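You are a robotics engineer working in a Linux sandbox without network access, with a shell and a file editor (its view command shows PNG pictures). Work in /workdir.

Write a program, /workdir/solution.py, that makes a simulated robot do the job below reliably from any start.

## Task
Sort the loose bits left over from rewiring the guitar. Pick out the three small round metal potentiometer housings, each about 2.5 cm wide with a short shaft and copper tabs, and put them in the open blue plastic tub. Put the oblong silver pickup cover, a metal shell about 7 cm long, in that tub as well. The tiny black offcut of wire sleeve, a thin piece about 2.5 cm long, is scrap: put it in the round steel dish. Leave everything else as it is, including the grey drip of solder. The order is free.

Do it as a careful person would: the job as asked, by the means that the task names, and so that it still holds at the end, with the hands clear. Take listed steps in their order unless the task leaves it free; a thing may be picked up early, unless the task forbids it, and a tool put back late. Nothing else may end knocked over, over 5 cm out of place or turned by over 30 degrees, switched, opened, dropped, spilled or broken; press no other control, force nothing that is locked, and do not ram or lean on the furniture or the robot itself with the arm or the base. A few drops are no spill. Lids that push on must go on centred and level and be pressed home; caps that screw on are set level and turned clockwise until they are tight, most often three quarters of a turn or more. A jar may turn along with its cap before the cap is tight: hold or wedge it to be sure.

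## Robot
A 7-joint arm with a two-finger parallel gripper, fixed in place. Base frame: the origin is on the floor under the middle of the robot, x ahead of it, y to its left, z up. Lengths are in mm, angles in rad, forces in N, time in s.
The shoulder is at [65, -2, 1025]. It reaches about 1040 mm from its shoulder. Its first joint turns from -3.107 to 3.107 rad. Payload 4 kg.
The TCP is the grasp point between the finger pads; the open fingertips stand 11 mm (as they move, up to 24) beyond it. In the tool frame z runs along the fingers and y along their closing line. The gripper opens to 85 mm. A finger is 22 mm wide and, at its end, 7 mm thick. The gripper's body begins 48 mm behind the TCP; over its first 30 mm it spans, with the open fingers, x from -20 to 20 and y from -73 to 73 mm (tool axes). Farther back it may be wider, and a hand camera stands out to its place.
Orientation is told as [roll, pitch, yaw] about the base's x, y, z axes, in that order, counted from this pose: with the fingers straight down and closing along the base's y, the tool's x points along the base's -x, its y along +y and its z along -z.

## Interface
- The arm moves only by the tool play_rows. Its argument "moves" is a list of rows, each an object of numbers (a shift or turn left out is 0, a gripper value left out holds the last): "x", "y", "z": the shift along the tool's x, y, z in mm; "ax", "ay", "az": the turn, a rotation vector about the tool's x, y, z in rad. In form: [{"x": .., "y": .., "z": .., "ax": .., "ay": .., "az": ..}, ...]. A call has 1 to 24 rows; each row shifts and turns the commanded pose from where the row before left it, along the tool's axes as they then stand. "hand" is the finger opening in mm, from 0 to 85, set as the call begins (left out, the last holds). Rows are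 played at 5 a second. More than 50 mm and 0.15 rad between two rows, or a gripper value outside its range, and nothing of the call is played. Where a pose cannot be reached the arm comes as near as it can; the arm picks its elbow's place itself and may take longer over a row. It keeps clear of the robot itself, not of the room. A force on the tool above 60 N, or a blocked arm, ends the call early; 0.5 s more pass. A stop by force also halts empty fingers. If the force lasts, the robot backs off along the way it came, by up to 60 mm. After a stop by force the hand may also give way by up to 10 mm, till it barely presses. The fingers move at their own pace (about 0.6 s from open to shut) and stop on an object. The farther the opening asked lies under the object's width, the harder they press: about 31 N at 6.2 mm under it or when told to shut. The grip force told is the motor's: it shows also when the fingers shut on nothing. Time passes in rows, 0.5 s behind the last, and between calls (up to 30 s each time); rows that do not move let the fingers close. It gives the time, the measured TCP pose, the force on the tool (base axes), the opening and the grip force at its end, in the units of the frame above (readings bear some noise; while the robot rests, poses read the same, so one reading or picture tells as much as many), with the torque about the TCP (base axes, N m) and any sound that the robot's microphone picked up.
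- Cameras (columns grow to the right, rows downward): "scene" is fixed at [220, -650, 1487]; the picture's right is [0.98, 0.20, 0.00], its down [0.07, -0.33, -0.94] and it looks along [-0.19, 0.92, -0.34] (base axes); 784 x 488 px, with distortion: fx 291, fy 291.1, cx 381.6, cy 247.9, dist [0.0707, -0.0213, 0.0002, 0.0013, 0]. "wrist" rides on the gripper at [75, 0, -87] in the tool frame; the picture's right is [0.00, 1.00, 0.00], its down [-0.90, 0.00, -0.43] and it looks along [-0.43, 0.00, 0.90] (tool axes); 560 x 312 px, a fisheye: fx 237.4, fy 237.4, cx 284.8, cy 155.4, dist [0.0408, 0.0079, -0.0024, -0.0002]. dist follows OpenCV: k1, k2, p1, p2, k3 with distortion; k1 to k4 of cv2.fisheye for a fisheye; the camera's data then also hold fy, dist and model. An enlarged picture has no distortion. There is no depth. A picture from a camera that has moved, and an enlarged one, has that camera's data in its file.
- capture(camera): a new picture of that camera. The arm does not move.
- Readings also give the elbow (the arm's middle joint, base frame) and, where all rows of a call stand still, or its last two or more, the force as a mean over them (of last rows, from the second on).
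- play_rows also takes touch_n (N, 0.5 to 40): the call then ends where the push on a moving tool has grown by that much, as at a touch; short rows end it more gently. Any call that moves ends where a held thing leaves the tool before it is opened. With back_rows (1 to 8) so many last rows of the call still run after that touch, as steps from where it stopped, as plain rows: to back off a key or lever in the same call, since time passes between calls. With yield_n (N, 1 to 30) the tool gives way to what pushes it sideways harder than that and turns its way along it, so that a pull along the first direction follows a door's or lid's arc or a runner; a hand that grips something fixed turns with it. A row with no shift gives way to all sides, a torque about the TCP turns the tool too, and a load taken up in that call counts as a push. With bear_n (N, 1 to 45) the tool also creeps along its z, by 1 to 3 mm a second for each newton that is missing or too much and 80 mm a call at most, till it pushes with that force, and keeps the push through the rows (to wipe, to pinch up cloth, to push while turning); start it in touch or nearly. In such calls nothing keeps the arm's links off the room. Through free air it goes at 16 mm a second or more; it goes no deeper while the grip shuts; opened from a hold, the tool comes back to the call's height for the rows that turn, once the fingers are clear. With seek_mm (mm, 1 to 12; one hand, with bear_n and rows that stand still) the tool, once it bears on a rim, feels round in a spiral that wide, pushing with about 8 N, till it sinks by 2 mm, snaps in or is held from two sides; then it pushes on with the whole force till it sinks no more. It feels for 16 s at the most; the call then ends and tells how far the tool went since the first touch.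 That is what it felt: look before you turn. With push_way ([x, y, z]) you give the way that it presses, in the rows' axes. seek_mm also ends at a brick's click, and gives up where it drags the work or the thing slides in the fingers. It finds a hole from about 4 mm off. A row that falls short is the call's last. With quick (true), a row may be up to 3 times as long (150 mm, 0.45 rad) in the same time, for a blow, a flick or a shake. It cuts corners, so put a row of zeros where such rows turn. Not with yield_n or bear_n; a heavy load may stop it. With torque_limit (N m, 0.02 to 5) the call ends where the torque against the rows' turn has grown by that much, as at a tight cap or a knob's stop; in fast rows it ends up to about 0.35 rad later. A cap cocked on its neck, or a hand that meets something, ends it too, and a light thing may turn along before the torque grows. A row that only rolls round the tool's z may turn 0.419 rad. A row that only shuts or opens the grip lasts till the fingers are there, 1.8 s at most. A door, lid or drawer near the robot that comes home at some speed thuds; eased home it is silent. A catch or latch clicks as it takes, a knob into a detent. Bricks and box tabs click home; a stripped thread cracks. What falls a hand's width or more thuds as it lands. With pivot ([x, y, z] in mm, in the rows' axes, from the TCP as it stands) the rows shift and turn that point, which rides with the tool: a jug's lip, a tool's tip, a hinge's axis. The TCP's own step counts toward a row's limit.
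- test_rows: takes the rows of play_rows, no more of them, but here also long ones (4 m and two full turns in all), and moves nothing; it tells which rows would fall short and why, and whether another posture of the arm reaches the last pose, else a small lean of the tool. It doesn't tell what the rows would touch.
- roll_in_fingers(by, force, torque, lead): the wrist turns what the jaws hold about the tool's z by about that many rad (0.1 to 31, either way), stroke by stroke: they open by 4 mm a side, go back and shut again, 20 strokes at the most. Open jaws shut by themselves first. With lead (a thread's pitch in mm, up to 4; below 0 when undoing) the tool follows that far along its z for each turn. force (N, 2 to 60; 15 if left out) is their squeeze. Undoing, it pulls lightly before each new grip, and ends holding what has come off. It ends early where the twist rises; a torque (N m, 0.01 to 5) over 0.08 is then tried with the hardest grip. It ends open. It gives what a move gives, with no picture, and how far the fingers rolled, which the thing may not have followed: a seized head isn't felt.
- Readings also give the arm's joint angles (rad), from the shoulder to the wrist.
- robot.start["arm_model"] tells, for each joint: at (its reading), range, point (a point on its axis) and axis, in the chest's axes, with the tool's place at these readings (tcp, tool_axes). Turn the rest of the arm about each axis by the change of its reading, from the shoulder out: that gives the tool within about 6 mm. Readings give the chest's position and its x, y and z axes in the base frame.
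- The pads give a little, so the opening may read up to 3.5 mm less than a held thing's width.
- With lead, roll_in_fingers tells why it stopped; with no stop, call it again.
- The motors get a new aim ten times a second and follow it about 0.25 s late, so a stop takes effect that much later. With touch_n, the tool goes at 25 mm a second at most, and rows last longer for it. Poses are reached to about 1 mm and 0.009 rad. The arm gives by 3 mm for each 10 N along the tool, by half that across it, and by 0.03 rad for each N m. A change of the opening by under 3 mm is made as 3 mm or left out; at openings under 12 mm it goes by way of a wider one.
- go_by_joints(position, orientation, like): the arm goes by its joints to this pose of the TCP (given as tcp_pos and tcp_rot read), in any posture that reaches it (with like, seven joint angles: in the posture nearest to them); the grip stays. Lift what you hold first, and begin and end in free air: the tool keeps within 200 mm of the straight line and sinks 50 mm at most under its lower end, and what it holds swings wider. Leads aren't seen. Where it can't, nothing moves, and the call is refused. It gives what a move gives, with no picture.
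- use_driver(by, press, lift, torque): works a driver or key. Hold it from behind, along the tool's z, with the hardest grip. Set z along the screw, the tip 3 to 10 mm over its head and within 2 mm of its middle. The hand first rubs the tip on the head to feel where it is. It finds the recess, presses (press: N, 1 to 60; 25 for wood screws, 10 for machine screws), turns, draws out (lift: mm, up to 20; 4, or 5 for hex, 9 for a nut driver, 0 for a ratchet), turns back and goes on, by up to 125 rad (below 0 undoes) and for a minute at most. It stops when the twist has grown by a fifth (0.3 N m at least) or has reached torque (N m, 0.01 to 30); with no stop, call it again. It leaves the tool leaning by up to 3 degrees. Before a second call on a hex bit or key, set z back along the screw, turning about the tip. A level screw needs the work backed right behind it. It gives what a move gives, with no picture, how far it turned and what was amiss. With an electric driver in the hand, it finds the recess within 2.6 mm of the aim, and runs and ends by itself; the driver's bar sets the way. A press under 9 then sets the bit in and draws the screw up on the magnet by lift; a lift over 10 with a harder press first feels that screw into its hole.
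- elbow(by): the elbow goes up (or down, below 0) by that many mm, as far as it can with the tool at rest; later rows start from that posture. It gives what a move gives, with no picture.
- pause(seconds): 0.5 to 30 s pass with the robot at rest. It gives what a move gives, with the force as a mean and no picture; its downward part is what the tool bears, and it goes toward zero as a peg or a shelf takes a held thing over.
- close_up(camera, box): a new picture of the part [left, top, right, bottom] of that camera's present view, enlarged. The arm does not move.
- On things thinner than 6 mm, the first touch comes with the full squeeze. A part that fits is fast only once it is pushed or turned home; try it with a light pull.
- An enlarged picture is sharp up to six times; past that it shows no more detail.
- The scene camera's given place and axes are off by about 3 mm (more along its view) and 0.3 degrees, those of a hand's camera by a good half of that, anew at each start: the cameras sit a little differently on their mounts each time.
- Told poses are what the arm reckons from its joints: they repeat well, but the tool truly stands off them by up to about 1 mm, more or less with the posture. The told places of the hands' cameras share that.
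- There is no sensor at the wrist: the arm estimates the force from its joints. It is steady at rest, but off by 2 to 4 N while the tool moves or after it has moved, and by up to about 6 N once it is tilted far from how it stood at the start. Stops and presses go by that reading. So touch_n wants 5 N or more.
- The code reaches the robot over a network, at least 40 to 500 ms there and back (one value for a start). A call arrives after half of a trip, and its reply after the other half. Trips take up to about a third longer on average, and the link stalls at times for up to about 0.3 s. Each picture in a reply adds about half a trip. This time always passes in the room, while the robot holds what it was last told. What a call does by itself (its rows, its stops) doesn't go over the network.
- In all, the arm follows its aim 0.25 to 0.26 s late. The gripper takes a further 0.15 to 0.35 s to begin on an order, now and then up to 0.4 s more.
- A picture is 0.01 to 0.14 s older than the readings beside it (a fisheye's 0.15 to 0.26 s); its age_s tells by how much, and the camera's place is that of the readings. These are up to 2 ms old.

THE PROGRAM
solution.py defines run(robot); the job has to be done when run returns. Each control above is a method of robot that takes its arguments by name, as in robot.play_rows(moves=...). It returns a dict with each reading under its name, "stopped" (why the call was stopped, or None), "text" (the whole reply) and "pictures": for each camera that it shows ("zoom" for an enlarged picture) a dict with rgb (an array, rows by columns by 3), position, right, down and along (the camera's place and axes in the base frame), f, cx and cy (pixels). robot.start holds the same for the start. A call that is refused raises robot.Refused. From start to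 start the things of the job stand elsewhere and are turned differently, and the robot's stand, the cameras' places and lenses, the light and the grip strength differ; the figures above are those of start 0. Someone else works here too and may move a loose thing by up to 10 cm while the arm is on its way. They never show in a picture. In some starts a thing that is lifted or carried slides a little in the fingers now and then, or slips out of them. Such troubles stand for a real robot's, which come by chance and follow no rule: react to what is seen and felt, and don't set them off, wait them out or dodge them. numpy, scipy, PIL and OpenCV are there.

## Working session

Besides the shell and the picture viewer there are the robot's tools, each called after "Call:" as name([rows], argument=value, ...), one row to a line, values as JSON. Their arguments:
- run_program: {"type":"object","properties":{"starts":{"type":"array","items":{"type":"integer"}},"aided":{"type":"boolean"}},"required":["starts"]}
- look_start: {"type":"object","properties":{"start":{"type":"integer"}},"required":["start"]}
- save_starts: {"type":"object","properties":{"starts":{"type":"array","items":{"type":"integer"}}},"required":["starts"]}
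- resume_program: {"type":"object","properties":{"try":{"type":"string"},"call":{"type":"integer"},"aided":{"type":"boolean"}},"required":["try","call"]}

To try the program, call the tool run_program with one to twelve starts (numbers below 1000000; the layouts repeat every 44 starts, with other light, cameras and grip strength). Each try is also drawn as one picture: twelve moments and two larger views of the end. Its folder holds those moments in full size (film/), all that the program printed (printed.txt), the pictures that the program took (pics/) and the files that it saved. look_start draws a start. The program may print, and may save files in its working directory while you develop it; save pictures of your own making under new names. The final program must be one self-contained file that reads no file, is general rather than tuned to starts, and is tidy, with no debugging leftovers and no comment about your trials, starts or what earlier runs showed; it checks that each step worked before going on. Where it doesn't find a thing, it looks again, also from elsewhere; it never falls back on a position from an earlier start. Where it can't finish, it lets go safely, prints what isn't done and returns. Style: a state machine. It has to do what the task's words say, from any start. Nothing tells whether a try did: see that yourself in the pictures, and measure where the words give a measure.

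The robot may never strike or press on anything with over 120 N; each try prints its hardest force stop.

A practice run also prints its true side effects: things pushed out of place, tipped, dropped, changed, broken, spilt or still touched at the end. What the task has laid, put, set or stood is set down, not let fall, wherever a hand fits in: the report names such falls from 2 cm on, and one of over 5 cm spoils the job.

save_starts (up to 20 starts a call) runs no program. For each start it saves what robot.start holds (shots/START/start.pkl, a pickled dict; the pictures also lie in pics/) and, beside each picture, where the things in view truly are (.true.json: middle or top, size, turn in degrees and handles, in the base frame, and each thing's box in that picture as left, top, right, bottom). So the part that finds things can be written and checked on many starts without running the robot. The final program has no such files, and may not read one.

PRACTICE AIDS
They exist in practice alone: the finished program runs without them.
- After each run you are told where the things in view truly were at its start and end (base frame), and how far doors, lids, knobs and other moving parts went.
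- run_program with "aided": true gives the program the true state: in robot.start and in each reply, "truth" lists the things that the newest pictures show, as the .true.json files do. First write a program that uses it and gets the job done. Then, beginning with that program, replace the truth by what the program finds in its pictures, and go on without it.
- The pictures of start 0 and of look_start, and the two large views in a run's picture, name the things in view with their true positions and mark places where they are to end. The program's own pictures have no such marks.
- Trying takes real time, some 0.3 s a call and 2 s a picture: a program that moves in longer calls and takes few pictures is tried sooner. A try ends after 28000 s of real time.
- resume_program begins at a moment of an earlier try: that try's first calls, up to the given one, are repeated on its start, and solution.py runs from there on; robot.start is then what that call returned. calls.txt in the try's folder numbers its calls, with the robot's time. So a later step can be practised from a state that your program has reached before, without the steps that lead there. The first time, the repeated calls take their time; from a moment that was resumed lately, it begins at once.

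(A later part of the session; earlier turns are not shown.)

```bash
cd /workdir && for s in 807844 265887; do echo "=== $s"; tail -n 60 runs/035_start$s/calls.txt | cut -c1-220; done
```

```text
=== 807844
263 398.2 s play_rows
264 400.9 s play_rows
265 401.8 s play_rows
266 404.0 s play_rows
267 405.6 s play_rows
268 407.9 s play_rows
269 409.0 s elbow
270 410.2 s play_rows
271 410.2 s close_up
272 411.9 s play_rows
273 411.9 s close_up
274 415.2 s play_rows
275 416.2 s elbow
276 418.4 s play_rows
277 419.5 s elbow
278 421.4 s play_rows
279 422.5 s elbow
280 423.7 s play_rows
281 423.8 s close_up
282 426.1 s play_rows
283 427.6 s play_rows
284 430.1 s play_rows
285 431.0 s play_rows
286 433.0 s play_rows
287 434.6 s play_rows
288 442.3 s play_rows
289 444.1 s play_rows
290 445.1 s elbow
291 445.2 s capture
292 446.3 s play_rows
293 448.0 s play_rows
294 449.4 s play_rows
295 451.3 s play_rows
296 452.4 s elbow
297 453.7 s play_rows
298 454.8 s elbow
299 454.8 s close_up
300 456.5 s play_rows
301 456.6 s close_up
302 456.9 s capture
303 459.1 s play_rows
304 459.2 s capture
305 459.3 s close_up
306 461.7 s play_rows
307 462.8 s elbow
308 464.2 s play_rows
309 464.2 s capture
310 464.5 s close_up
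311 466.8 s play_rows
312 468.4 s play_rows
313 469.4 s elbow
314 469.5 s capture
315 469.6 s close_up
316 471.9 s play_rows
317 473.1 s elbow
318 475.1 s play_rows
319 476.2 s elbow
320 478.4 s play_rows
321 479.5 s elbow
322 481.3 s play_rows
=== 265887
237 386.6 s play_rows
238 396.8 s play_rows
239 398.2 s elbow
240 400.9 s play_rows
241 402.1 s play_rows
242 402.2 s close_up
243 404.1 s play_rows
244 404.2 s close_up
245 406.8 s play_rows
246 408.6 s play_rows
247 410.4 s play_rows
248 410.5 s close_up
249 413.0 s play_rows
250 414.7 s play_rows
251 417.4 s play_rows
252 418.4 s play_rows
253 420.6 s play_rows
254 422.3 s play_rows
255 432.4 s play_rows
256 434.2 s play_rows
257 436.2 s play_rows
258 437.4 s elbow
259 439.2 s play_rows
260 441.2 s play_rows
261 442.5 s elbow
262 444.3 s play_rows
263 445.4 s elbow
264 447.2 s play_rows
265 448.4 s elbow
266 449.5 s play_rows
267 449.6 s capture
268 450.7 s play_rows
269 452.8 s play_rows
270 455.5 s play_rows
271 455.6 s capture
272 456.7 s play_rows
273 458.7 s play_rows
274 460.4 s play_rows
275 462.4 s play_rows
276 463.6 s play_rows
277 464.7 s elbow
278 464.8 s capture
279 465.1 s close_up
280 467.7 s play_rows
281 468.9 s play_rows
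282 469.0 s capture
283 469.4 s close_up
284 471.8 s play_rows
285 473.2 s play_rows
286 473.3 s capture
287 473.5 s close_up
288 476.0 s play_rows
289 477.3 s elbow
290 479.3 s play_rows
291 480.4 s elbow
292 482.4 s play_rows
293 483.6 s elbow
294 485.6 s play_rows
295 486.9 s elbow
296 488.7 s play_rows
```

```bash
cd /workdir && sed -n 1,480p solution.py
```

```text
"""Sorts the loose bits on the bench: three pots and the pickup cover go in the
blue tub, the sleeve offcut goes in the steel dish.

Lengths are in mm, angles in rad. All seeing is done with the wrist camera:
whatever does not have the colour of the bench's cloth is a thing.
"""
from dataclasses import dataclass, field
from itertools import pairwise, product, starmap

import cv2
import numpy as np
from scipy import ndimage
from scipy.spatial import cKDTree
from scipy.spatial.transform import Rotation


@dataclass(frozen=True)
class Kind:
    name: str
    count: int
    home: str
    length: float
    width: float
    top: float      # height of the face that shows from above
    area: float     # as seen from above


POT = Kind("potentiometer housing", 3, "tub", 23.5, 23.5, 10, 450)
COVER = Kind("pickup cover", 1, "tub", 66, 29, 14, 1800)
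OFFCUT = Kind("sleeve offcut", 1, "dish", 22, 4, 2, 85)
KINDS = (COVER, POT, OFFCUT)

UP = np.array([0.0, 0.0, 1.0])
TOOL_DOWN = np.diag([-1.0, 1.0, -1.0])
CAMERA_TILT = 0.445


def heading(angle):
    return np.array([np.cos(angle), np.sin(angle)])


def level_axes(angle):
    return np.array([heading(angle), heading(angle + np.pi / 2)])


def bearing(vector):
    return float(np.arctan2(vector[1], vector[0]))


def wrap(angle, period=2 * np.pi):
    return (angle + period / 2) % period - period / 2


def disc(diameter):
    size = int(round(diameter)) | 1
    return cv2.getStructuringElement(cv2.MORPH_ELLIPSE, (size, size))


# ---------------------------------------------------------------- the hand
#
# A pose is six numbers: the TCP's place, the hand's yaw (not wrapped, so that it tells how
# the wrist is wound) and its lean, the level vector by which the fingers point off plumb.

def pose_of(place, yaw, lean=(0, 0)):
    return np.array([*place, yaw, *lean], float)


def axes_of(poses):
    poses = np.asarray(poses)
    zero = np.zeros(poses.shape[:-1])
    lean = Rotation.from_rotvec(np.stack([poses[..., 5], -poses[..., 4], zero], -1))
    yaw = Rotation.from_rotvec(np.stack([zero, zero, poses[..., 3]], -1))
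    return (lean * yaw).as_matrix() @ TOOL_DOWN


def to_base(poses, points):
    """Points of the tool frame in the base frame, for one pose or for each of many."""
    return np.asarray(poses)[..., None, :3] + points @ np.swapaxes(axes_of(poses), -1, -2)


def drawn_back(poses, distance):
    moved = np.array(poses, float)
    moved[..., :3] -= distance * axes_of(poses)[..., 2]
    return moved


def shifted(pose, shift):
    return pose + np.array([*shift, 0, 0, 0])


def interpolate(waypoints, step, turn=0.14):
    """Poses along straight legs, no farther apart than `step` and `turn`."""
    poses = [waypoints[0]]
    for a, b in pairwise(waypoints):
        change = b - a
        parts = max(np.linalg.norm(change[:3]) / step, (abs(change[3]) + np.linalg.norm(change[4:])) / turn)
        poses += list(np.linspace(a, b, int(np.ceil(parts)) + 1)[1:])
    return np.array(poses)


def tip_reach(opening):
    """How far the fingertips stand beyond the TCP; they swing on an arc."""
    sine = 0.644 - (85 - opening) / 114.3
    return 11 + 57.15 * (np.sqrt(1 - sine ** 2) - 0.765)


def finger_parts(opening):
    """The parts of both fingers, each as (half width in x, four corners in y and z)."""
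    h, e = opening / 2, tip_reach(opening)
    joint = -66 - 0.3 * opening
    one = [(11, [(h, e), (h + 7, e), (h + 7, e - 40), (h, e - 40)]),
           (10, [(h + 7, e - 5), (h + 15, e - 6), (h + 15, e - 40), (h + 7, e - 40)]),
           (14, [(h + 15, e - 39), (h + 33, e - 46), (h + 33, e - 58), (h + 15, e - 58)]),
           (18, [(h + 33, e - 48), (70, joint), (52, joint - 8), (h + 18, e - 56)]),
           (19, [(h, e - 42), (h + 15, e - 42), (22, -80), (5, -80)])]
    return [(half, np.array(corners, float) * [side, 1]) for half, corners in one for side in (-1, 1)]


def part_points(half, corners, spacing):
    """Points that fill a part given as by finger_parts."""
    def steps(length):
        return np.linspace(0, 1, int(np.ceil(length / spacing)) + 1)
    a, b, c, d = corners
    x, s, t = (g.reshape(-1, 1) for g in np.meshgrid(
        steps(2 * half), steps(np.linalg.norm(b - a)), steps(np.linalg.norm(d - a))))
    return np.hstack([(2 * x - 1) * half, (a + (b - a) * s) * (1 - t) + (d + (c - d) * s) * t])


PALM = (20, np.array([(-20, -48), (20, -48), (43, -85), (-43, -85)], float))


def box_points(low, high, spacing):
    axes = [np.linspace(a, b, int(np.ceil((b - a) / spacing)) + 1) for a, b in zip(low, high)]
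    return np.stack(np.meshgrid(*axes), -1).reshape(-1, 3)


def hand_points(opening, spacing=14):
    """The shape of fingers, palm, cameras and wrist as points in the tool frame."""
    points = [part_points(*part, spacing) for part in finger_parts(opening) + [PALM]]
    for low, high in (((50, -14, -125), (97, 14, -86)), ((36, -51, -165), (78, 51, -143)),
                      ((-55, -18, -124), (-31, 18, -85))):
        points.append(box_points(low, high, 2 * spacing))
    ring = [(*(42 * heading(a)), z) for a in np.arange(8) * np.pi / 4 for z in range(-350, -90, 25)]
    return np.vstack(points + [ring])


# ---------------------------------------------------------------- pictures

class Grid:
    """A square patch of a level plane; rows run along y, columns along x."""

    def __init__(self, middle, half, cell):
        self.cell = cell
        self.origin = np.asarray(middle, float) - half
        self.size = int(2 * half / cell) + 1
        steps = np.arange(self.size) * cell
        self.xy = np.stack(np.meshgrid(steps, steps), -1) + self.origin

    def place(self, pixel):
        return self.origin + np.asarray(pixel, float) * self.cell

    def read(self, layer, xy):
        index = np.clip(np.rint((xy - self.origin) / self.cell).astype(int), 0, self.size - 1)
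        return layer[index[..., 1], index[..., 0]]


def project(camera, points):
    """The pixels of points in the base frame; far off the picture for those behind the lens."""
    axes = np.array([camera["right"], camera["down"], camera["along"]], float)
    local = (np.asarray(points, float) - camera["position"]) @ axes.T
    side, depth = local[..., :2], local[..., 2:]
    if camera.get("model") == "fisheye":
        radius = np.maximum(np.linalg.norm(side, axis=-1, keepdims=True), 1e-9)
        angle = np.arctan2(radius, depth)
        scale = angle * np.polyval([*camera["dist"][::-1], 1], angle ** 2) / radius
    else:
        scale = 1 / np.maximum(depth, 1e-3)
    pixels = side * scale * camera["f"] + [camera["cx"], camera["cy"]]
    return np.where(depth > 5, pixels, -1e5).astype(np.float32)


class View:
    """A wrist picture, with its colours told relative to those of the cloth."""

    def __init__(self, picture, pose, opening, cloth=None, load=None):
        self.picture = picture
        self.eye = np.asarray(picture["position"], float)
        rgb = cv2.GaussianBlur(picture["rgb"].astype(np.float32), (0, 0), 0.8)
        red, green, blue = np.log(rgb + 6).transpose(2, 0, 1)
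        warm, tint, light = red - blue, green - (red + blue) / 2, np.log(rgb.mean(2) + 6)
        self.valid = self._free_of_hand(pose, opening, load)
        self.cloth = cloth if cloth is not None else self._commonest(warm[self.valid & (light > 4)])
        plain = self.valid & (abs(warm - self.cloth) < 0.08) & (light > 3.7)
        if plain.mean() < 0.02:
            plain = self.valid
        else:
            self.cloth = float(np.median(warm[plain]))
        self.warm = warm - self.cloth
        self.tint = tint - np.median(tint[plain])
        self.light = light - self._local_mean(light, plain)
        self.black = -self.light - 1.5 * np.minimum(self.warm, 0)      # dark, or grey where it shines
        # 0 on the cloth, over 1 on a thing
        self.odd = np.maximum.reduce([-self.warm / 0.14, self.warm / 0.4, abs(self.tint) / 0.09,
                                      -self.light / 0.55, self.light / 0.5]).astype(np.float32)

    @staticmethod
    def _commonest(values):
        counts, edges = np.histogram(values, np.arange(-0.3, 1.0, 0.01))
        return float(edges[np.argmax(ndimage.gaussian_filter1d(counts.astype(float), 2))] + 0.005)

    @staticmethod
    def _local_mean(layer, where):
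        def smooth(image):
            return cv2.blur(cv2.blur(image.astype(np.float32), (41, 41)), (41, 41))
        return (smooth(layer * where) + 0.01 * np.median(layer[where])) / (smooth(where) + 0.01)

    def _free_of_hand(self, pose, opening, load):
        rows, columns = self.picture["rgb"].shape[:2]
        hidden = np.zeros((rows, columns), np.uint8)
        parts = [part_points(*part, 10) for part in finger_parts(opening) + [PALM]]
        for points in parts + ([load.points] if load else []):
            pixels = self.project(to_base(pose, points))
            pixels = np.clip(pixels[pixels[:, 0] > -1e4], -4000, 4000).astype(np.int32)
            if len(pixels) > 2:
                cv2.fillConvexPoly(hidden, cv2.convexHull(pixels), 1)
        hidden = cv2.dilate(hidden, disc(self.picture["f"] * 0.04))
        if self.picture.get("model") == "fisheye":
            v, u = np.ogrid[:rows, :columns]
            hidden[np.hypot(u - self.picture["cx"], v - self.picture["cy"]) > 1.1 * self.picture["f"]] = 1
        return hidden == 0

    def project(self, points):
        return project(self.picture, points)

    def lay(self, grid, z, *layers):
        """Layers of the picture as they lie on the plane at height z; first, where it is seen."""
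        pixels = self.project(np.dstack([grid.xy, np.full(grid.xy.shape[:2], z)]))
        laid = [cv2.remap(np.float32(layer), pixels, None, cv2.INTER_LINEAR) for layer in (self.valid, *layers)]
        return [laid[0] > 0.99] + laid[1:]

    def aim(self, z):
        """Where the middle of the picture falls on the plane at height z."""
        rows, columns = self.picture["rgb"].shape[:2]
        offset = (np.array([columns, rows]) / 2 - [self.picture["cx"], self.picture["cy"]]) / self.picture["f"]
        ray = np.array([*offset, 1]) @ np.array([self.picture[axis] for axis in ("right", "down", "along")])
        return (self.eye + ray * (z - self.eye[2]) / ray[2])[:2]


# ---------------------------------------------------------------- finding things

def bench_level(first, second):
    """The height of the plane on which the cloth's weave agrees in two pictures; None if there is none."""
    def agreement(z):
        grid = Grid((first.aim(z) + second.aim(z)) / 2, 180, 2)
        (seen_a, a, odd_a), (seen_b, b, odd_b) = (v.lay(grid, z, v.light, v.odd) for v in (first, second))
        both = seen_a & seen_b & (odd_a < 1) & (odd_b < 1)
        if both.sum() < 2000:
            return -1.0
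        a, b = (np.clip(w - cv2.blur(w, (9, 9)), -0.1, 0.1)[both] for w in (a, b))
        return float(np.corrcoef(a, b)[0, 1])

    coarse = max(np.arange(first.eye[2] - 600, first.eye[2] - 250, 4), key=agreement)
    fine = max(np.arange(coarse - 4, coarse + 4, 0.5), key=agreement)
    return float(fine) if agreement(fine) > 0.45 else None


def blobs(mask, least, most):
    """The connected parts of a mask whose cell count is in range, as (rows, columns)."""
    count, labels, stats, _ = cv2.connectedComponentsWithStats(mask.astype(np.uint8))
    for label in range(1, count):
        left, top, width, height, area = stats[label]
        if least <= area <= most:
            rows, columns = np.nonzero(labels[top:top + height, left:left + width] == label)
            yield rows + top, columns + left


def solid(mask, hole, neck):
    """A mask with holes of up to `hole` cells filled and parts thinner than `neck` cut off."""
    mask = mask.astype(np.uint8)
    for cells in list(blobs(mask == 0, 1, hole)):
        mask[cells] = 1
    return cv2.morphologyEx(mask, cv2.MORPH_OPEN, disc(neck), borderValue=0) > 0


def fringed(mask):
    """A mask with the cells next to it and those along the border."""
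    return cv2.dilate(np.uint8(mask), disc(3), borderType=cv2.BORDER_CONSTANT, borderValue=1) > 0


def long_side(points):
    """The direction of the long side of the box round some points."""
    _, (length, width), degrees = cv2.minAreaRect(np.float32(points))
    return np.radians(degrees + 90 * (length < width))


ODD = 1.2       # a sighting that fits this badly is trusted only where a bit may have tumbled


@dataclass
class Sighting:
    kind: Kind
    xy: np.ndarray
    angle: float        # of the long side, or of a pot's tabs
    misfit: float       # under 1 for a thing that lies as it should, under 2 for a tumbled one
    view: View
    outline: np.ndarray
    confirmed: bool = False     # by a second view


def find_bits(view, kind, level, middle, half):
    """All that looks like a bit of that kind within `half` of a point on the given level."""
    grid = Grid(middle, half, 0.5 if half <= 150 else 0.8)
    z, area = level + kind.top, grid.cell ** 2
    seen, warm, light, tint, odd, black = view.lay(grid, z, view.warm, view.light, view.tint, view.odd, view.black)
    near_unseen, blue = fringed(~seen), warm < -0.65
    if kind is OFFCUT:
        grey, least_grey = ~blue & (abs(tint) < 0.09), 0.45
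        masks = [seen & (black > limit) & (light < 0) for limit in (0.5, 0.75, 1.0)]
    else:
        grey, least_grey = ~blue & (abs(tint) < 0.04), 0.22
        # A blue spot may belong to a thing beside the bit, or be that thing mirrored in the metal.
        metal = seen & ((warm < -0.14) | (light < -0.55) | (light > 0.5))
        masks = [solid(mask, 150 / area, neck / grid.cell) for mask in (metal & ~blue, metal) for neck in (10, 17)]
    size = kind.length * kind.width / area
    found = []
    for cells in (cells for mask in masks for cells in blobs(mask, 0.3 * size, 2 * size)):
        if near_unseen[cells].any() or grey[cells].mean() < least_grey:
            continue
        points = grid.xy[cells]
        parallax = (points.mean(0) - view.eye[:2]) * kind.top / (view.eye[2] - z)
        angle = bearing(parallax) if kind is POT else long_side(points)
        # The sides that face the camera may or may not show; the far edges are the top's own.
        errors, xy = [], np.zeros(2)
        for axis, known in ((heading(angle), kind.length), (heading(angle + np.pi / 2), kind.width)):
            along, slant = points @ axis, parallax @ axis
            excess = np.ptp(along) + grid.cell - known
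            side = np.clip(excess, 0, abs(slant))
            xy += axis * ((along.min() + along.max()) / 2 + np.sign(slant) * side / 2)
            errors.append(abs(excess - side) / (2 + 0.1 * known))
        fullness = len(points) * area / max(cv2.contourArea(cv2.convexHull(np.float32(points))), 1)
        misfit = max(*errors, (1 - fullness) / 0.15)
        if misfit >= 2:
            continue
        if kind is POT:
            offsets = Grid((0, 0), 20, 1).xy
            radius = np.linalg.norm(offsets, axis=-1)
            copper = np.clip(grid.read(warm * seen, xy + offsets) - 0.08, 0, 0.2) * (radius < 20)
            angle = bearing((offsets * (copper * (radius > 12))[..., None]).sum((0, 1)))
            misfit = max(misfit, 2.5 - copper.sum())
        elif kind is COVER:
            misfit = max(misfit, -np.median(light[cells]) / 0.5)
        else:
            # Unlike a stretch of cable, the offcut has a gap beyond each end and cloth along its sides.
            patch = Grid((0, 0), 18, 1).xy
            around = grid.read(odd, xy + patch @ level_axes(angle))
            profile = around[16:21].max(0)
            sides = around[[9, 10, 11, 12, 24, 25, 26, 27], 6:31]
            misfit = max(misfit, profile[:7].min() / 0.6, profile[-7:].min() / 0.6, np.mean(sides > 1) / 0.3)
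        if misfit < 2:
            found.append(Sighting(kind, xy, angle, misfit, view, points))
    return distinct(found)


def distinct(sightings):
    """The best of the sightings at each place."""
    found = sorted(sightings, key=lambda s: s.misfit)
    return [s for i, s in enumerate(found) if all(np.linalg.norm(s.xy - t.xy) > 10 for t in found[:i])]


class BenchMap:
    """The bench as it was first seen: how black each spot was, and how far it is from any thing."""

    def __init__(self, views, level):
        self.z = level + OFFCUT.top
        self.grid = Grid(np.mean([view.aim(level) for view in views], 0), 480, 1)
        seen, black, odd = map(np.array, zip(*(view.lay(self.grid, self.z, view.black, view.odd) for view in views)))
        self.black = cv2.dilate(np.where(seen.any(0), np.where(seen, black, -9).max(0), 9), disc(5))
        self.room = ndimage.distance_transform_edt((seen & (ndimage.maximum_filter(odd, (1, 7, 7)) < 1)).any(0))

    def vacate(self, bit):
        """Notes that a bit has been taken from its place."""
        place = np.linalg.norm(self.grid.xy - bit.xy, axis=-1) < bit.kind.length / 2 + 15
        self.room = ndimage.distance_transform_edt((self.room > 0) | place)

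    def new_offcuts(self, view, middle, half):
        """Black streaks of which a part is new: that tells an offcut from a cord that it has come to lie against."""
        grid = Grid(middle, half, 0.5)
        seen, black, light = view.lay(grid, self.z, view.black, view.light)
        near_unseen = fringed(~seen)
        new = seen & (black > np.maximum(self.grid.read(self.black, grid.xy) + 0.4, 0.8))
        new = cv2.morphologyEx(np.uint8(new), cv2.MORPH_CLOSE, disc(3))
        new = cv2.morphologyEx(new, cv2.MORPH_OPEN, disc(5))
        corner, size = np.array([OFFCUT.length, OFFCUT.width, 0]) / 2, OFFCUT.area / grid.cell ** 2
        found = []
        for cells in blobs(new, 0.25 * size, 2 * size):
            points = grid.xy[cells]
            angle = long_side(points)
            length, width = np.ptp(points @ level_axes(angle).T, axis=0)
            if (not 1.6 * width < length < 1.2 * OFFCUT.length or width > 1.7 * OFFCUT.width
                    or np.median(light[cells]) > -0.3 or near_unseen[cells].any()):
                continue
            whole = points.mean(0) + box_points(-corner, corner, 1)[:, :2] @ level_axes(angle)
            rest = (OFFCUT.length - length) / 2 * heading(angle)
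            whole = max(whole + rest, whole - rest, key=lambda body: grid.read(black, body).mean())
            if np.mean(grid.read(black, whole) > 0.5) > 0.8:
                found.append(Sighting(OFFCUT, whole.mean(0), angle, ODD, view, whole))
        return found


def height_error(sightings, level):
    """How far over its supposed height the rays to a bit cross; 0 if they are too alike to tell."""
    places = np.array([s.xy for s in sightings])
    slopes = np.array([(s.view.eye[:2] - s.xy) / (s.view.eye[2] - level) for s in sightings])
    places, slopes = places - places.mean(0), slopes - slopes.mean(0)
    spread = (slopes ** 2).sum()
    return float(-(places * slopes).sum() / spread) if spread > 0.012 else 0.0


@dataclass
class Vessel:
    """An open container with a rim in the form of a rounded box."""
    name: str
    length: float
    width: float
    corner: float
    height: float
    taper: float        # how far the foot stands in from the rim
    floor: float
    xy: np.ndarray = None
    angle: float = 0.0
    contents: list = field(default_factory=list)    # patches of points, one a square mm, in its own axes

    def tally(self, brought):
        """How many of the bits that were brought here the contents come to."""
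        counts = {kind: 0 for kind in KINDS if kind.home == self.name}
        least = min(kind.area for kind in counts)
        for patch in self.contents:
            area = max(len(patch), least) + least / 2
            for kind in counts:
                number = min(int(area // kind.area), brought[kind] - counts[kind])
                counts[kind] += number
                area -= number * kind.area
        return counts

    def room_inside(self):
        """A map of how far each spot is from the contents."""
        grid = Grid(self.xy, self.length, 1)
        if not self.contents:
            return grid, np.full(grid.xy.shape[:2], 99.0)
        contents = cKDTree(np.vstack(self.contents) @ level_axes(self.angle) + self.xy)
        return grid, np.minimum(contents.query(grid.xy, distance_upper_bound=20)[0], 99)

    def outline(self, angle):
        """Points all round the rim, from its middle, and their outward normals."""
        core = np.array([self.length, self.width]) / 2 - self.corner
        bends = heading(np.linspace(0, 2 * np.pi, int(self.corner * 0.8), endpoint=False) + 0.01).T
        pairs = [(np.sign(normal) * core, normal) for normal in bends]
        for normal in np.vstack([np.eye(2), -np.eye(2)]):
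            run = normal[::-1] * core
            pairs += [(normal * core + share * run, normal)
                      for share in np.linspace(-1, 1, int(np.linalg.norm(run) / 4))]
        cores, normals = (np.array(column) @ level_axes(angle) for column in zip(*pairs))
        return cores + self.corner * normals, normals

    def beyond_rim(self, xy):
        """Level distance of points from the rim's outline: negative inside."""
        local = (xy - self.xy) @ level_axes(self.angle).T
        over = abs(local) - (np.array([self.length, self.width]) / 2 - self.corner)
        return np.linalg.norm(np.maximum(over, 0), axis=-1) + np.minimum(over.max(-1), 0) - self.corner

    def clearance(self, points, level, hollow=False):
        """The distance of points from the vessel as a solid block, or else from its wall."""
        rise = points[..., 2] - level
        sideways = self.beyond_rim(points[..., :2]) + self.taper * np.clip(1 - rise / self.height, 0, 1)
        if hollow:
            sideways = abs(sideways + 2) - 2
        over = rise - self.height
        return np.where(over > 0, np.hypot(np.maximum(sideways, 0), over), np.maximum(sideways, over))
```

```bash
cd /workdir && sed -n 480,930p solution.py
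```

```text
class RimFit:
    """Lays a vessel's silhouette on the edge of its colour in one picture."""

    def __init__(self, view, vessel, level, middle, half):
        self.vessel, self.eye, self.middle, self.half = vessel, view.eye[:2], middle, half
        self.grid = Grid(middle, half + vessel.length, 1)
        seen, warm, tint, odd = view.lay(self.grid, level + vessel.height, view.warm, view.tint, view.odd)
        if vessel.name == "tub":
            coloured = (warm < -0.5) & (tint < 0.12)
        else:
            coloured = (odd > 0.8) & (warm > -0.6) & (abs(tint) < 0.09)
        self.votes = np.where(coloured, 1, -1).astype(np.int8) * seen
        self.shrink = 1 - vessel.height / (view.eye[2] - level)

    def matches(self, places, angle, depths):
        """For each place and each point of the outline: 1 with the colour inside it only, NaN if unseen."""
        points, normals = self.vessel.outline(angle)
        rim = places[..., None, :] + points
        foot = self.eye + (rim - self.vessel.taper * normals - self.eye) * self.shrink
        edge = np.where(((foot - rim) * normals).sum(-1, keepdims=True) > 0, foot, rim)
        inside, outside = (np.array([self.grid.read(self.votes, edge + side * depth * normals) for depth in depths])
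                           for side in (-1, 1))
        return np.where((inside * outside).all(0), (inside - outside).mean(0) / 2, np.nan)

    def _best(self, middle, half, step, angles, depths):
        places = Grid(middle, half, step).xy.reshape(-1, 2)
        if self.vessel.length == self.vessel.width:
            angles = [0.0]
        scores = np.array([np.nan_to_num(self.matches(places, angle, depths) - 0.4).mean(1) for angle in angles])
        turn, place = np.unravel_index(np.argmax(scores), scores.shape)
        return places[place], angles[turn]

    def refine(self, xy, angle):
        """The best fit near a guess as (score, xy, angle); None unless what shows of the rim fixes it both ways."""
        xy, angle = self._best(xy, 12, 2, angle + np.linspace(-0.15, 0.15, 7), (3, 7))
        xy, angle = self._best(xy, 3, 1, angle + np.linspace(-0.04, 0.04, 5), (1, 2, 4))
        match = self.matches(xy, angle, (3, 6))
        normals = self.vessel.outline(angle)[1][match > 0.9]
        if np.linalg.eigvalsh(normals.T @ normals)[0] < 0.09 * len(match) or np.nanmean(match) < 0.7:
            return None
        return np.nansum(match - 0.4) / len(match), xy, angle

    def search(self):
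        """The best fit anywhere; None unless so much of the rim shows that it leaves no doubt."""
        fit = self.refine(*self._best(self.middle, self.half, 8, np.arange(18) * np.pi / 18, (9,)))
        return fit if fit and fit[0] > 0.26 else None

    def holds(self):
        """Whether what shows of the rim agrees with where the vessel is thought to stand."""
        match = self.matches(self.vessel.xy, self.vessel.angle, (8,))
        return np.nansum(match - 0.5) >= 0


def find_contents(view, vessel, level):
    """What lies in a vessel: anything not blue in the tub, anything thin and dark in the dish."""
    grid = Grid(vessel.xy, vessel.length / 2 + 10, 1)
    seen, warm, light = view.lay(grid, level + vessel.floor + 8, view.warm, view.light)
    if vessel.name == "tub":
        foreign, least = warm > -0.5, 60
    else:
        foreign, least = cv2.morphologyEx(light, cv2.MORPH_BLACKHAT, disc(11)) > 0.4, 40
    foreign &= seen & (vessel.beyond_rim(grid.xy) < -vessel.taper - 4)
    foreign = cv2.morphologyEx(np.uint8(foreign), cv2.MORPH_CLOSE, disc(5))
    local = (grid.xy - vessel.xy) @ level_axes(vessel.angle).T
    return [local[cells] for cells in blobs(foreign, least, foreign.size)]


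def stereo_points(first, second, level):
    """Points on the things that stand over the bench, from two pictures a step apart along x."""
    grid = Grid(second.eye[:2], 480, 1.5)
    seen, images = [], []
    for view in (first, second):
        valid, *channels = view.lay(grid, level, *view.picture["rgb"].transpose(2, 0, 1))
        seen.append(valid)
        images.append(np.uint8(255 * (np.dstack(channels) / 255) ** 0.7))
    matcher = cv2.StereoSGBM_create(minDisparity=-24, numDisparities=80, blockSize=5, P1=400, P2=2400,
                                    disp12MaxDiff=1, uniquenessRatio=15, speckleWindowSize=150, speckleRange=1)
    shift = matcher.compute(*images) / 16
    rows, columns = np.nonzero(seen[0] & (shift > 0))
    shift = shift[rows, columns]
    good = seen[1][rows, np.maximum(columns - np.rint(shift).astype(int), 0)]
    share = shift * grid.cell / (shift * grid.cell + second.eye[0] - first.eye[0])
    on_bench = np.column_stack([grid.xy[rows, columns], np.full(len(rows), level)])
    return (on_bench + share[:, None] * (first.eye - on_bench))[good]


class Room:
    """What stands over the bench, in cells: found by stereo, cleared where bare cloth shows through."""
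    CELL = 8
    LOWEST, TALLEST = 28, 250

    def __init__(self, level):
        self.level = level
        self.origin = np.array([80.0, -480.0, level])
        self.hits = np.zeros((130, 170, 50), np.int32)
        self.distance = np.full(self.hits.shape, 1000, np.float32)
        self.views = []

    def add(self, first, second):
        points = stereo_points(first, second, self.level)
        rise = points[:, 2] - self.level
        index = np.rint((points[(rise > self.LOWEST) & (rise < self.TALLEST)] - self.origin) / self.CELL).astype(int)
        np.add.at(self.hits, tuple(index[((index >= 0) & (index < self.hits.shape)).all(1)].T), 1)
        self.views += [first, second]

    def settle(self, vessels):
        """Turns the hits into distances. The vessels are left out: their shapes are known."""
        taken = self.hits >= 6
        points = np.argwhere(taken) * self.CELL + self.origin
        denials = sum(2 * (vessel.beyond_rim(points[:, :2]) < 25) for vessel in vessels)
        for view in self.views:
            bare = cv2.erode(np.uint8(view.valid & (view.odd < 0.7)), disc(7), borderValue=0)
            denials += ndimage.map_coordinates(bare, view.project(points).T[::-1], order=0)
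        taken[taken] = denials < 2
        labels, _ = ndimage.label(taken, np.ones((3, 3, 3)))
        taken &= np.bincount(labels.ravel())[labels] >= 30
        if taken.any():
            self.distance = ndimage.distance_transform_edt(~taken).astype(np.float32) * self.CELL

    def clearance(self, points):
        index = np.moveaxis((points - self.origin) / self.CELL, -1, 0)
        above = np.maximum(index[2] - self.hits.shape[2], 0) * self.CELL
        return ndimage.map_coordinates(self.distance, index, order=1, mode="nearest") + above


# ---------------------------------------------------------------- the arm

class Arm:
    """Moves the hand through poses and takes pictures with it.

    A lead hangs from the ceiling between the robot and the tub, so the arm works with its
    elbow swung out to the right and bows round it.
    """
    UPPER_ARM, FOREARM, HAND = 421, 314, 310
    SWIVEL = 1.3                # of the elbow about the line from shoulder to wrist, from upright
    HOME = pose_of((450, 100, 1060), -2.889, CAMERA_TILT * heading(0.253))
    HOME_JOINTS = [-1.204, 0.379, -1.829, 1.953, 0.641, 0.923, -0.611]

    def __init__(self, robot):
        self.robot, self.readings, self.yaw = robot, robot.start, 0.0
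        self.load = self.cloth = None
        self.shoulder = np.array([*robot.start["arm_model"]["point"][0][:2], 0]) + robot.start["chest position"]
        self.camera = robot.start["pictures"]["wrist"]
        axes = axes_of(self.pose)
        self.mount = {name: np.asarray(self.camera[name]) @ axes for name in ("right", "down", "along")}
        self.eye = (self.camera["position"] - self.pose[:3]) @ axes

    @property
    def pose(self):
        axes = Rotation.from_euler("xyz", self.readings["tcp_rot"]).as_matrix() @ TOOL_DOWN
        lean = np.arccos(np.clip(-axes[2, 2], -1, 1)) * heading(bearing(axes[:2, 2]))
        upright = axes_of(pose_of((0, 0, 0), 0, lean)).T @ axes
        yaw = self.yaw + wrap(-bearing(upright[:2, 0]) - self.yaw)
        return pose_of(self.readings["tcp_pos"], yaw, lean)

    @property
    def opening(self):
        return float(np.clip(self.readings["finger_gap"], 0, 85))

    @property
    def lost_load(self):
        return self.load is not None and self.opening < 1.5

    def azimuth(self, xy):
        return bearing(np.asarray(xy) - self.shoulder[:2])

    def posture(self, poses):
        """Where elbow and wrist are at these poses, and how far the wrist is bent and rolled."""
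        axes = axes_of(poses)
        wrist = poses[..., :3] - self.HAND * axes[..., 2]
        stretch = np.linalg.norm(wrist - self.shoulder, axis=-1, keepdims=True)
        along = (wrist - self.shoulder) / stretch
        right = np.cross(along, UP)
        right /= np.linalg.norm(right, axis=-1, keepdims=True)
        foot = (stretch ** 2 + self.UPPER_ARM ** 2 - self.FOREARM ** 2) / (2 * stretch)
        bow = np.sqrt(np.maximum(self.UPPER_ARM ** 2 - foot ** 2, 0))
        elbow = (self.shoulder + foot * along
                 + bow * (np.cos(self.SWIVEL) * np.cross(right, along) + np.sin(self.SWIVEL) * right))
        forearm = wrist - elbow
        x, y, z = np.einsum("...i,...ij->j...", forearm, axes)
        wound = np.pi + poses[..., 3] - np.arctan2(forearm[..., 1], forearm[..., 0])
        return elbow, wrist, np.arctan2(np.hypot(x, y), z), wound + wrap(np.arctan2(y, x) - wound)

    @staticmethod
    def _rows(poses):
        axes = axes_of(poses)
        shifts = np.einsum("nij,ni->nj", axes[:-1], np.diff(poses[:, :3], axis=0))
        turns = Rotation.from_matrix(np.swapaxes(axes[:-1], 1, 2) @ axes[1:]).as_rotvec()
        return [dict(zip(("x", "y", "z", "ax", "ay", "az"), row)) for row in np.hstack([shifts, turns]).tolist()]

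    def follow(self, waypoints, step=40, **options):
        """Goes through the waypoints; tells whether the hand got to the last one."""
        poses = interpolate([self.pose, *waypoints], step)[1:]
        for first in range(0, len(poses), 20):
            chunk = poses[first:first + 20]
            rows = self._rows(interpolate([self.pose, *chunk], 49, 0.149))
            self.readings = self.robot.play_rows(moves=rows + [{}], **options)
            self.yaw = chunk[:, 3].mean()
            error = self.pose - chunk[-1]
            if self.readings["stopped"] or np.linalg.norm(error[:3]) > 5 or np.linalg.norm(error[3:]) > 0.05:
                return False
        return True

    def travel(self, waypoints, **options):
        """Follows a long way in legs: the elbow drifts as the hand moves, and is swung back between them."""
        poses = interpolate([self.pose, *waypoints], 30, 0.1)
        steps = np.diff(poses, axis=0)
        _, wrist, bend, _ = self.posture(poses)
        stretching = abs(np.diff(np.linalg.norm(wrist - self.shoulder, axis=1))) / np.clip(bend[1:], 0.3, 1.5)
        drift = np.cumsum(np.linalg.norm(steps[:, :3], axis=1) / 1500 + stretching / 400 + abs(steps[:, 3]) / 5
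                          + 1.2 * np.linalg.norm(steps[:, 4:], axis=1))
        for leg in np.split(poses[1:], np.flatnonzero(np.diff(drift // 0.35)) + 1):
            if not self.swing_elbow() or self.lost_load or not self.follow(leg, 45, **options):
                return False
        return self.swing_elbow() and not self.lost_load

    def swing_elbow(self):
        """Brings the elbow back to its place. One that has drifted over the top is fetched by way of home."""
        for _ in range(3):
            wanted, wrist, _, _ = self.posture(self.pose)
            right = np.cross(wrist - self.shoulder, UP)
            if (self.readings["elbow"] - self.shoulder) @ right < 0.15 * (wanted - self.shoulder) @ right:
                self.go_home()
                return False
            off = wanted[2] - self.readings["elbow"][2]
            if abs(off) < 25:
                break
            self.readings = self.robot.elbow(by=float(off))
        return True

    def touch_down(self, pose, doubt):
        """Sinks through a pose till something is felt; tells how far over the pose that was, or None."""
        if self.follow([shifted(pose, (doubt + 4) * UP)], 20, touch_n=10):
            if self.follow([shifted(pose, -(doubt + 8) * UP)], 1.5, touch_n=6):
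                return None
        return self.pose[2] - pose[2]

    def set_fingers(self, opening):
        self.readings = self.robot.play_rows(moves=[{}] * 5, hand=float(opening))

    def go_home(self):
        """Takes the working posture. The arm first swings to the front as it is, which frees it of the lead."""
        start, axis = self.pose, self.shoulder[:2]
        swing = min(self.azimuth(self.HOME[:2]) - self.azimuth(start[:2]), 0)
        self.follow([pose_of((*(axis + (start[:2] - axis) @ level_axes(turn)), max(start[2], self.HOME[2])),
                             start[3] + turn, start[4:] @ level_axes(turn)) for turn in np.linspace(0, swing, 6)])
        angles = Rotation.from_matrix(axes_of(self.HOME) @ TOOL_DOWN).as_euler("xyz")
        try:
            self.readings = self.robot.go_by_joints(
                position=self.HOME[:3].tolist(), orientation=angles.tolist(), like=self.HOME_JOINTS)
        except self.robot.Refused:
            self.follow([shifted(self.pose, 0.6 * (self.HOME[:3] - self.pose[:3]) + 30 * UP)])      # for another try
            return False
        self.yaw = self.HOME[3]
        return not self.readings["stopped"]

    def camera_down(self, xy, facing):
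        """The pose over xy, clear of all on the bench, in which the camera looks straight down."""
        return pose_of((*xy, self.HOME[2]), facing - np.pi, CAMERA_TILT * heading(facing))

    def look(self, box=None):
        if box is None:
            picture = self.robot.capture(camera="wrist")["pictures"]["wrist"]
        else:
            picture = self.robot.close_up(camera="wrist", box=box)["pictures"]["zoom"]
        view = View(picture, self.pose, self.opening, self.cloth, self.load)
        if self.cloth is None:
            self.cloth = view.cloth
        return view

    def look_at(self, point, half):
        """An enlarged picture of what lies within about `half` of a point."""
        axes = axes_of(self.pose)
        camera = dict(self.camera, position=self.pose[:3] + axes @ self.eye,
                      **{name: axes @ axis for name, axis in self.mount.items()})
        rows, columns = camera["rgb"].shape[:2]
        reach = int(min(camera["f"] * np.arctan2(half, np.linalg.norm(point - camera["position"])), rows / 2 - 1))
        u, v = np.clip(project(camera, point), reach, [columns - reach, rows - reach]).astype(int).tolist()
        return self.look([u - reach, v - reach, u + reach, v + reach])


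# ---------------------------------------------------------------- planning

APPROACH = 65               # length of the straight way in to a grasp
SIDE_STEP = 80              # between two looks at a bit
RIM_MARGIN = 13             # by which a load clears a vessel's rim
BARRED = 1000               # the cost of what can't be done


def lack(have, want):
    """0 where there is as much as wanted, 1 where there is none, and more below that."""
    return np.maximum(1 - have / want, 0) ** 2


def cheapest_first(options, limit=BARRED):
    return [option for cost, option in sorted(options, key=lambda pair: pair[0]) if cost < limit]


@dataclass(frozen=True)
class Way:
    """A way to lay the fingers on a bit."""
    turn: float         # of the closing line, from square across the bit
    width: float        # that is held
    face: float         # length of the flat side that a pad meets
    further: float      # opening that is needed beyond the width
    cost: float


WAYS = {
    POT: [Way(turn, POT.width, 0, 13 * (np.sin(turn) > 0.6), 4 * np.sin(turn) ** 2)
          for turn in np.arange(12) * np.pi / 12],
    COVER: [Way(turn, COVER.width, COVER.length, 26 * abs(turn), 60 * turn ** 2)
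            for turn in (0, -0.15, 0.15, -0.3, 0.3)] + [Way(np.pi / 2, COVER.length, COVER.width, 0, 25)],
    OFFCUT: [Way(turn, OFFCUT.width, OFFCUT.length, OFFCUT.length * abs(turn), 15 * turn ** 2)
             for turn in (0, -0.2, 0.2, -0.4, 0.4)] + [Way(np.pi / 2, OFFCUT.length, 0, 0, 5)],
}
# Places in the tub, along and across from its middle, that leave room for the last bit.
SLOTS = {COVER: (38, 0), POT: (44, 22)}


@dataclass
class Grasp:
    bit: Sighting
    pose: np.ndarray    # with the open fingertips on the bench
    pitch: float
    width: float
    opening: float


class Load:
    """A bit in the fingers, as points in the tool frame."""

    def __init__(self, grasp, pose, opening, floor):
        bit, self.kind, self.pitch, self.taken_at = grasp.bit, grasp.bit.kind, grasp.pitch, pose
        self.release_opening = max(opening + 7, 14)
        if self.kind is POT:
            turns = np.arange(16) * np.pi / 8
            outline = heading(turns).T * (12 + 6 * (np.cos(turns) > 0.8))[:, None] @ level_axes(bit.angle)
        else:
            half = np.array([self.kind.length, self.kind.width, 0]) / 2
            squared = bit.angle + wrap(pose[3] - bit.angle, np.pi / 2)      # by the pads, as they shut
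            outline = box_points(-half, half, 8)[:, :2] @ level_axes(squared)
        outline += bit.xy
        points = np.vstack([np.column_stack([outline, np.full(len(outline), floor + z)]) for z in (0, self.kind.top)])
        self.points = (points - pose[:3]) @ axes_of(pose)


class Planner:
    """Chooses viewpoints, grasps, set-downs and paths that are within reach and keep arm and hand clear."""

    def __init__(self, arm, room, bench, vessels):
        self.arm, self.room, self.bench, self.vessels, self.level = arm, room, bench, vessels, room.level
        self.lead = (arm.shoulder[:2] + vessels["tub"].xy) / 2

    def strain(self, poses):
        """The cost of the arm's posture: near the end of a joint's range, or near the hanging lead."""
        elbow, wrist, bend, roll = self.arm.posture(poses)
        stretch = np.linalg.norm(wrist - self.arm.shoulder, axis=-1)
        cost = 0
        for margin, wanted in ((727 - stretch, 30), (stretch - 280, 80), (1.93 - bend, 0.2), (bend - 0.35, 0.6),
                               (2.7 - abs(roll), 0.4)):
            cost += 3 * lack(margin, wanted) + BARRED * (margin < 0)
        joints = [self.arm.shoulder, elbow, wrist, poses[..., :3]]
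        links = np.concatenate([np.linspace(a, b, 8) for a, b in pairwise(joints)])
        return cost + 30 * lack(np.linalg.norm(links[..., :2] - self.lead, axis=-1).min(0) - 60, 70)

    def crowding(self, points):
        """The cost of a hand at these points. Tall things get a wide berth: thin parts don't show."""
        wanted = np.interp(points[..., 2] - self.level, (110, 170), (25, 90))
        cost = 40 * lack(self.room.clearance(points) - 4, wanted).max(-1)
        for vessel in self.vessels.values():
            clearance = vessel.clearance(points, self.level).min(-1)
            cost += 30 * lack(clearance, 10) + 100 * lack(clearance, 3)
        return cost + 20 * lack(np.linalg.norm(points[..., :2] - self.lead, axis=-1).min(-1), 60)

    def stances(self, xy, closing, pitches, rolls=(0,)):
        """Poses at the origin that close along a direction, both ways round, with their pitch and roll."""
        unwound = self.arm.azimuth(xy) - 2.4
        for side in (-1, 1):
            yaw = unwound + wrap(closing + side * np.pi / 2 - unwound)
            for pitch in pitches:
                for roll in rolls:
                    yield pose_of((0, 0, 0), yaw, np.array([-pitch, roll]) @ level_axes(yaw)), pitch, roll

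    def lookouts(self, xy, height, ahead=0):
        """Poses that have a place about so far below and ahead of the camera, the best first."""
        now, hand, options = self.arm.pose, hand_points(85, 25), []
        inward = -heading(self.arm.azimuth(xy))
        for closing in np.arange(8) * np.pi / 8:
            for stance, _, _ in self.stances(xy, closing, (CAMERA_TILT,)):
                for short in (0, 40, 80, 130, 200):
                    eye = np.append(xy + short * inward + ahead * heading(stance[3]), self.level + height)
                    pose = shifted(stance, eye - to_base(stance, self.arm.eye[None])[0])
                    cost = (self.strain(pose) + self.crowding(to_base(pose, hand)) + short / 30
                            + 0.5 * abs(pose[3] - now[3]) + 2 * np.linalg.norm(pose[4:] - now[4:]))
                    options.append((cost, pose))
        return cheapest_first(options)

    def side_steps(self, xy):
        """Poses a step aside for a second look at a place, the best first: away from a vessel beside it."""
        now, hand, options = self.arm.pose, hand_points(85, 25), []
        for angle in np.arange(8) * np.pi / 4:
            step = SIDE_STEP * heading(angle)
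            pose = shifted(now, (*step, 0))
            screened = sum(lack(vessel.beyond_rim(xy + step), 120) for vessel in self.vessels.values())
            aside = np.linalg.norm(to_base(pose, self.arm.eye[None])[0, :2] - xy) / 100
            options.append((self.strain(pose) + self.crowding(to_base(pose, hand)) + 3 * screened + aside, pose))
        return cheapest_first(options)

    def grasps(self, bit, failed):
        """Ways to take a bit, the best first. Ways like those that have failed come late."""
        kind = bit.kind
        grid, room_around = self._room_around(bit)
        pitches, rolls = np.arange(-3, 8) * 0.125, (0, -0.08, 0.08, -0.16, 0.16) if kind is COVER else (0,)
        options = []
        for off_centre, way, spare in product((0, 0.5, -0.5, 1, -1), WAYS[kind], (13, 8)):
            closing, opening = bit.angle + np.pi / 2 + way.turn, way.width + way.further + spare
            least = (way.cost + 5 * off_centre ** 2 + 0.4 * (13 - spare)
                     + sum(8 * np.cos(closing - other.pose[3] - np.pi / 2) ** 2 for other in failed))
            if options and least > min(cost for cost, _ in options) + 1:
                continue
            poses, pitch, roll = map(np.array, zip(*self.stances(bit.xy, closing, pitches, rolls)))
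            contact, span = self._contact(poses, kind, opening)
            poses[:, :3] = np.array([*bit.xy, self.level]) - contact
            play = np.minimum(0.3 * (span + way.face), 12)
            poses[:, :2] += np.outer(off_centre * play, heading(closing + np.pi / 2))
            swept = to_base(poses, np.vstack([part_points(*part, 4) for gap in (opening, way.width)
                                              for part in finger_parts(gap)[:4]]))
            gaps = grid.read(room_around, swept[..., :2])
            at_tips, around = (np.where(swept[..., 2] < self.level + z, gaps, 99).min(-1) for z in (4, 22))
            way_in = np.vstack([hand_points(opening) - back * UP for back in (0, 7, 35, APPROACH)])
            cost = (least + 8 * pitch ** 2 + 300 * roll ** 2 + 8 * np.maximum(abs(CAMERA_TILT - pitch) - 0.3, 0)
                    + 30 * lack(around, 7) + 15 * lack(at_tips, 4) + self.crowding(to_base(poses, way_in))
                    + self.strain(poses) + self.strain(drawn_back(poses, APPROACH)))
            options += [(c, Grasp(bit, p, t, way.width, opening)) for c, p, t in zip(cost, poses, pitch)]
        return cheapest_first(options, 200)

    @staticmethod
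    def _contact(poses, kind, opening):
        """The part of the pads that meets the bit: its middle from the TCP, at the height of the
        fingers' lowest corner, and its length."""
        tip = tip_reach(opening)
        origin = np.hstack([np.zeros((len(poses), 3)), poses[:, 3:]])
        points = box_points((-11, 0, tip - 20), (11, 0, tip), 1)
        pad = to_base(origin, points)
        meets = pad[..., 2] < pad[..., 2].min(1, keepdims=True) + max(kind.top - 2, 3)
        contact = (pad * meets[..., None]).sum(1) / meets.sum(1, keepdims=True)
        half = opening / 2 + 7
        contact[:, 2] = to_base(origin, box_points((-11, -half, tip), (11, half, tip), 200))[..., 2].min(1)
        return contact, np.array([np.ptp(points[part, 0]) for part in meets])
```

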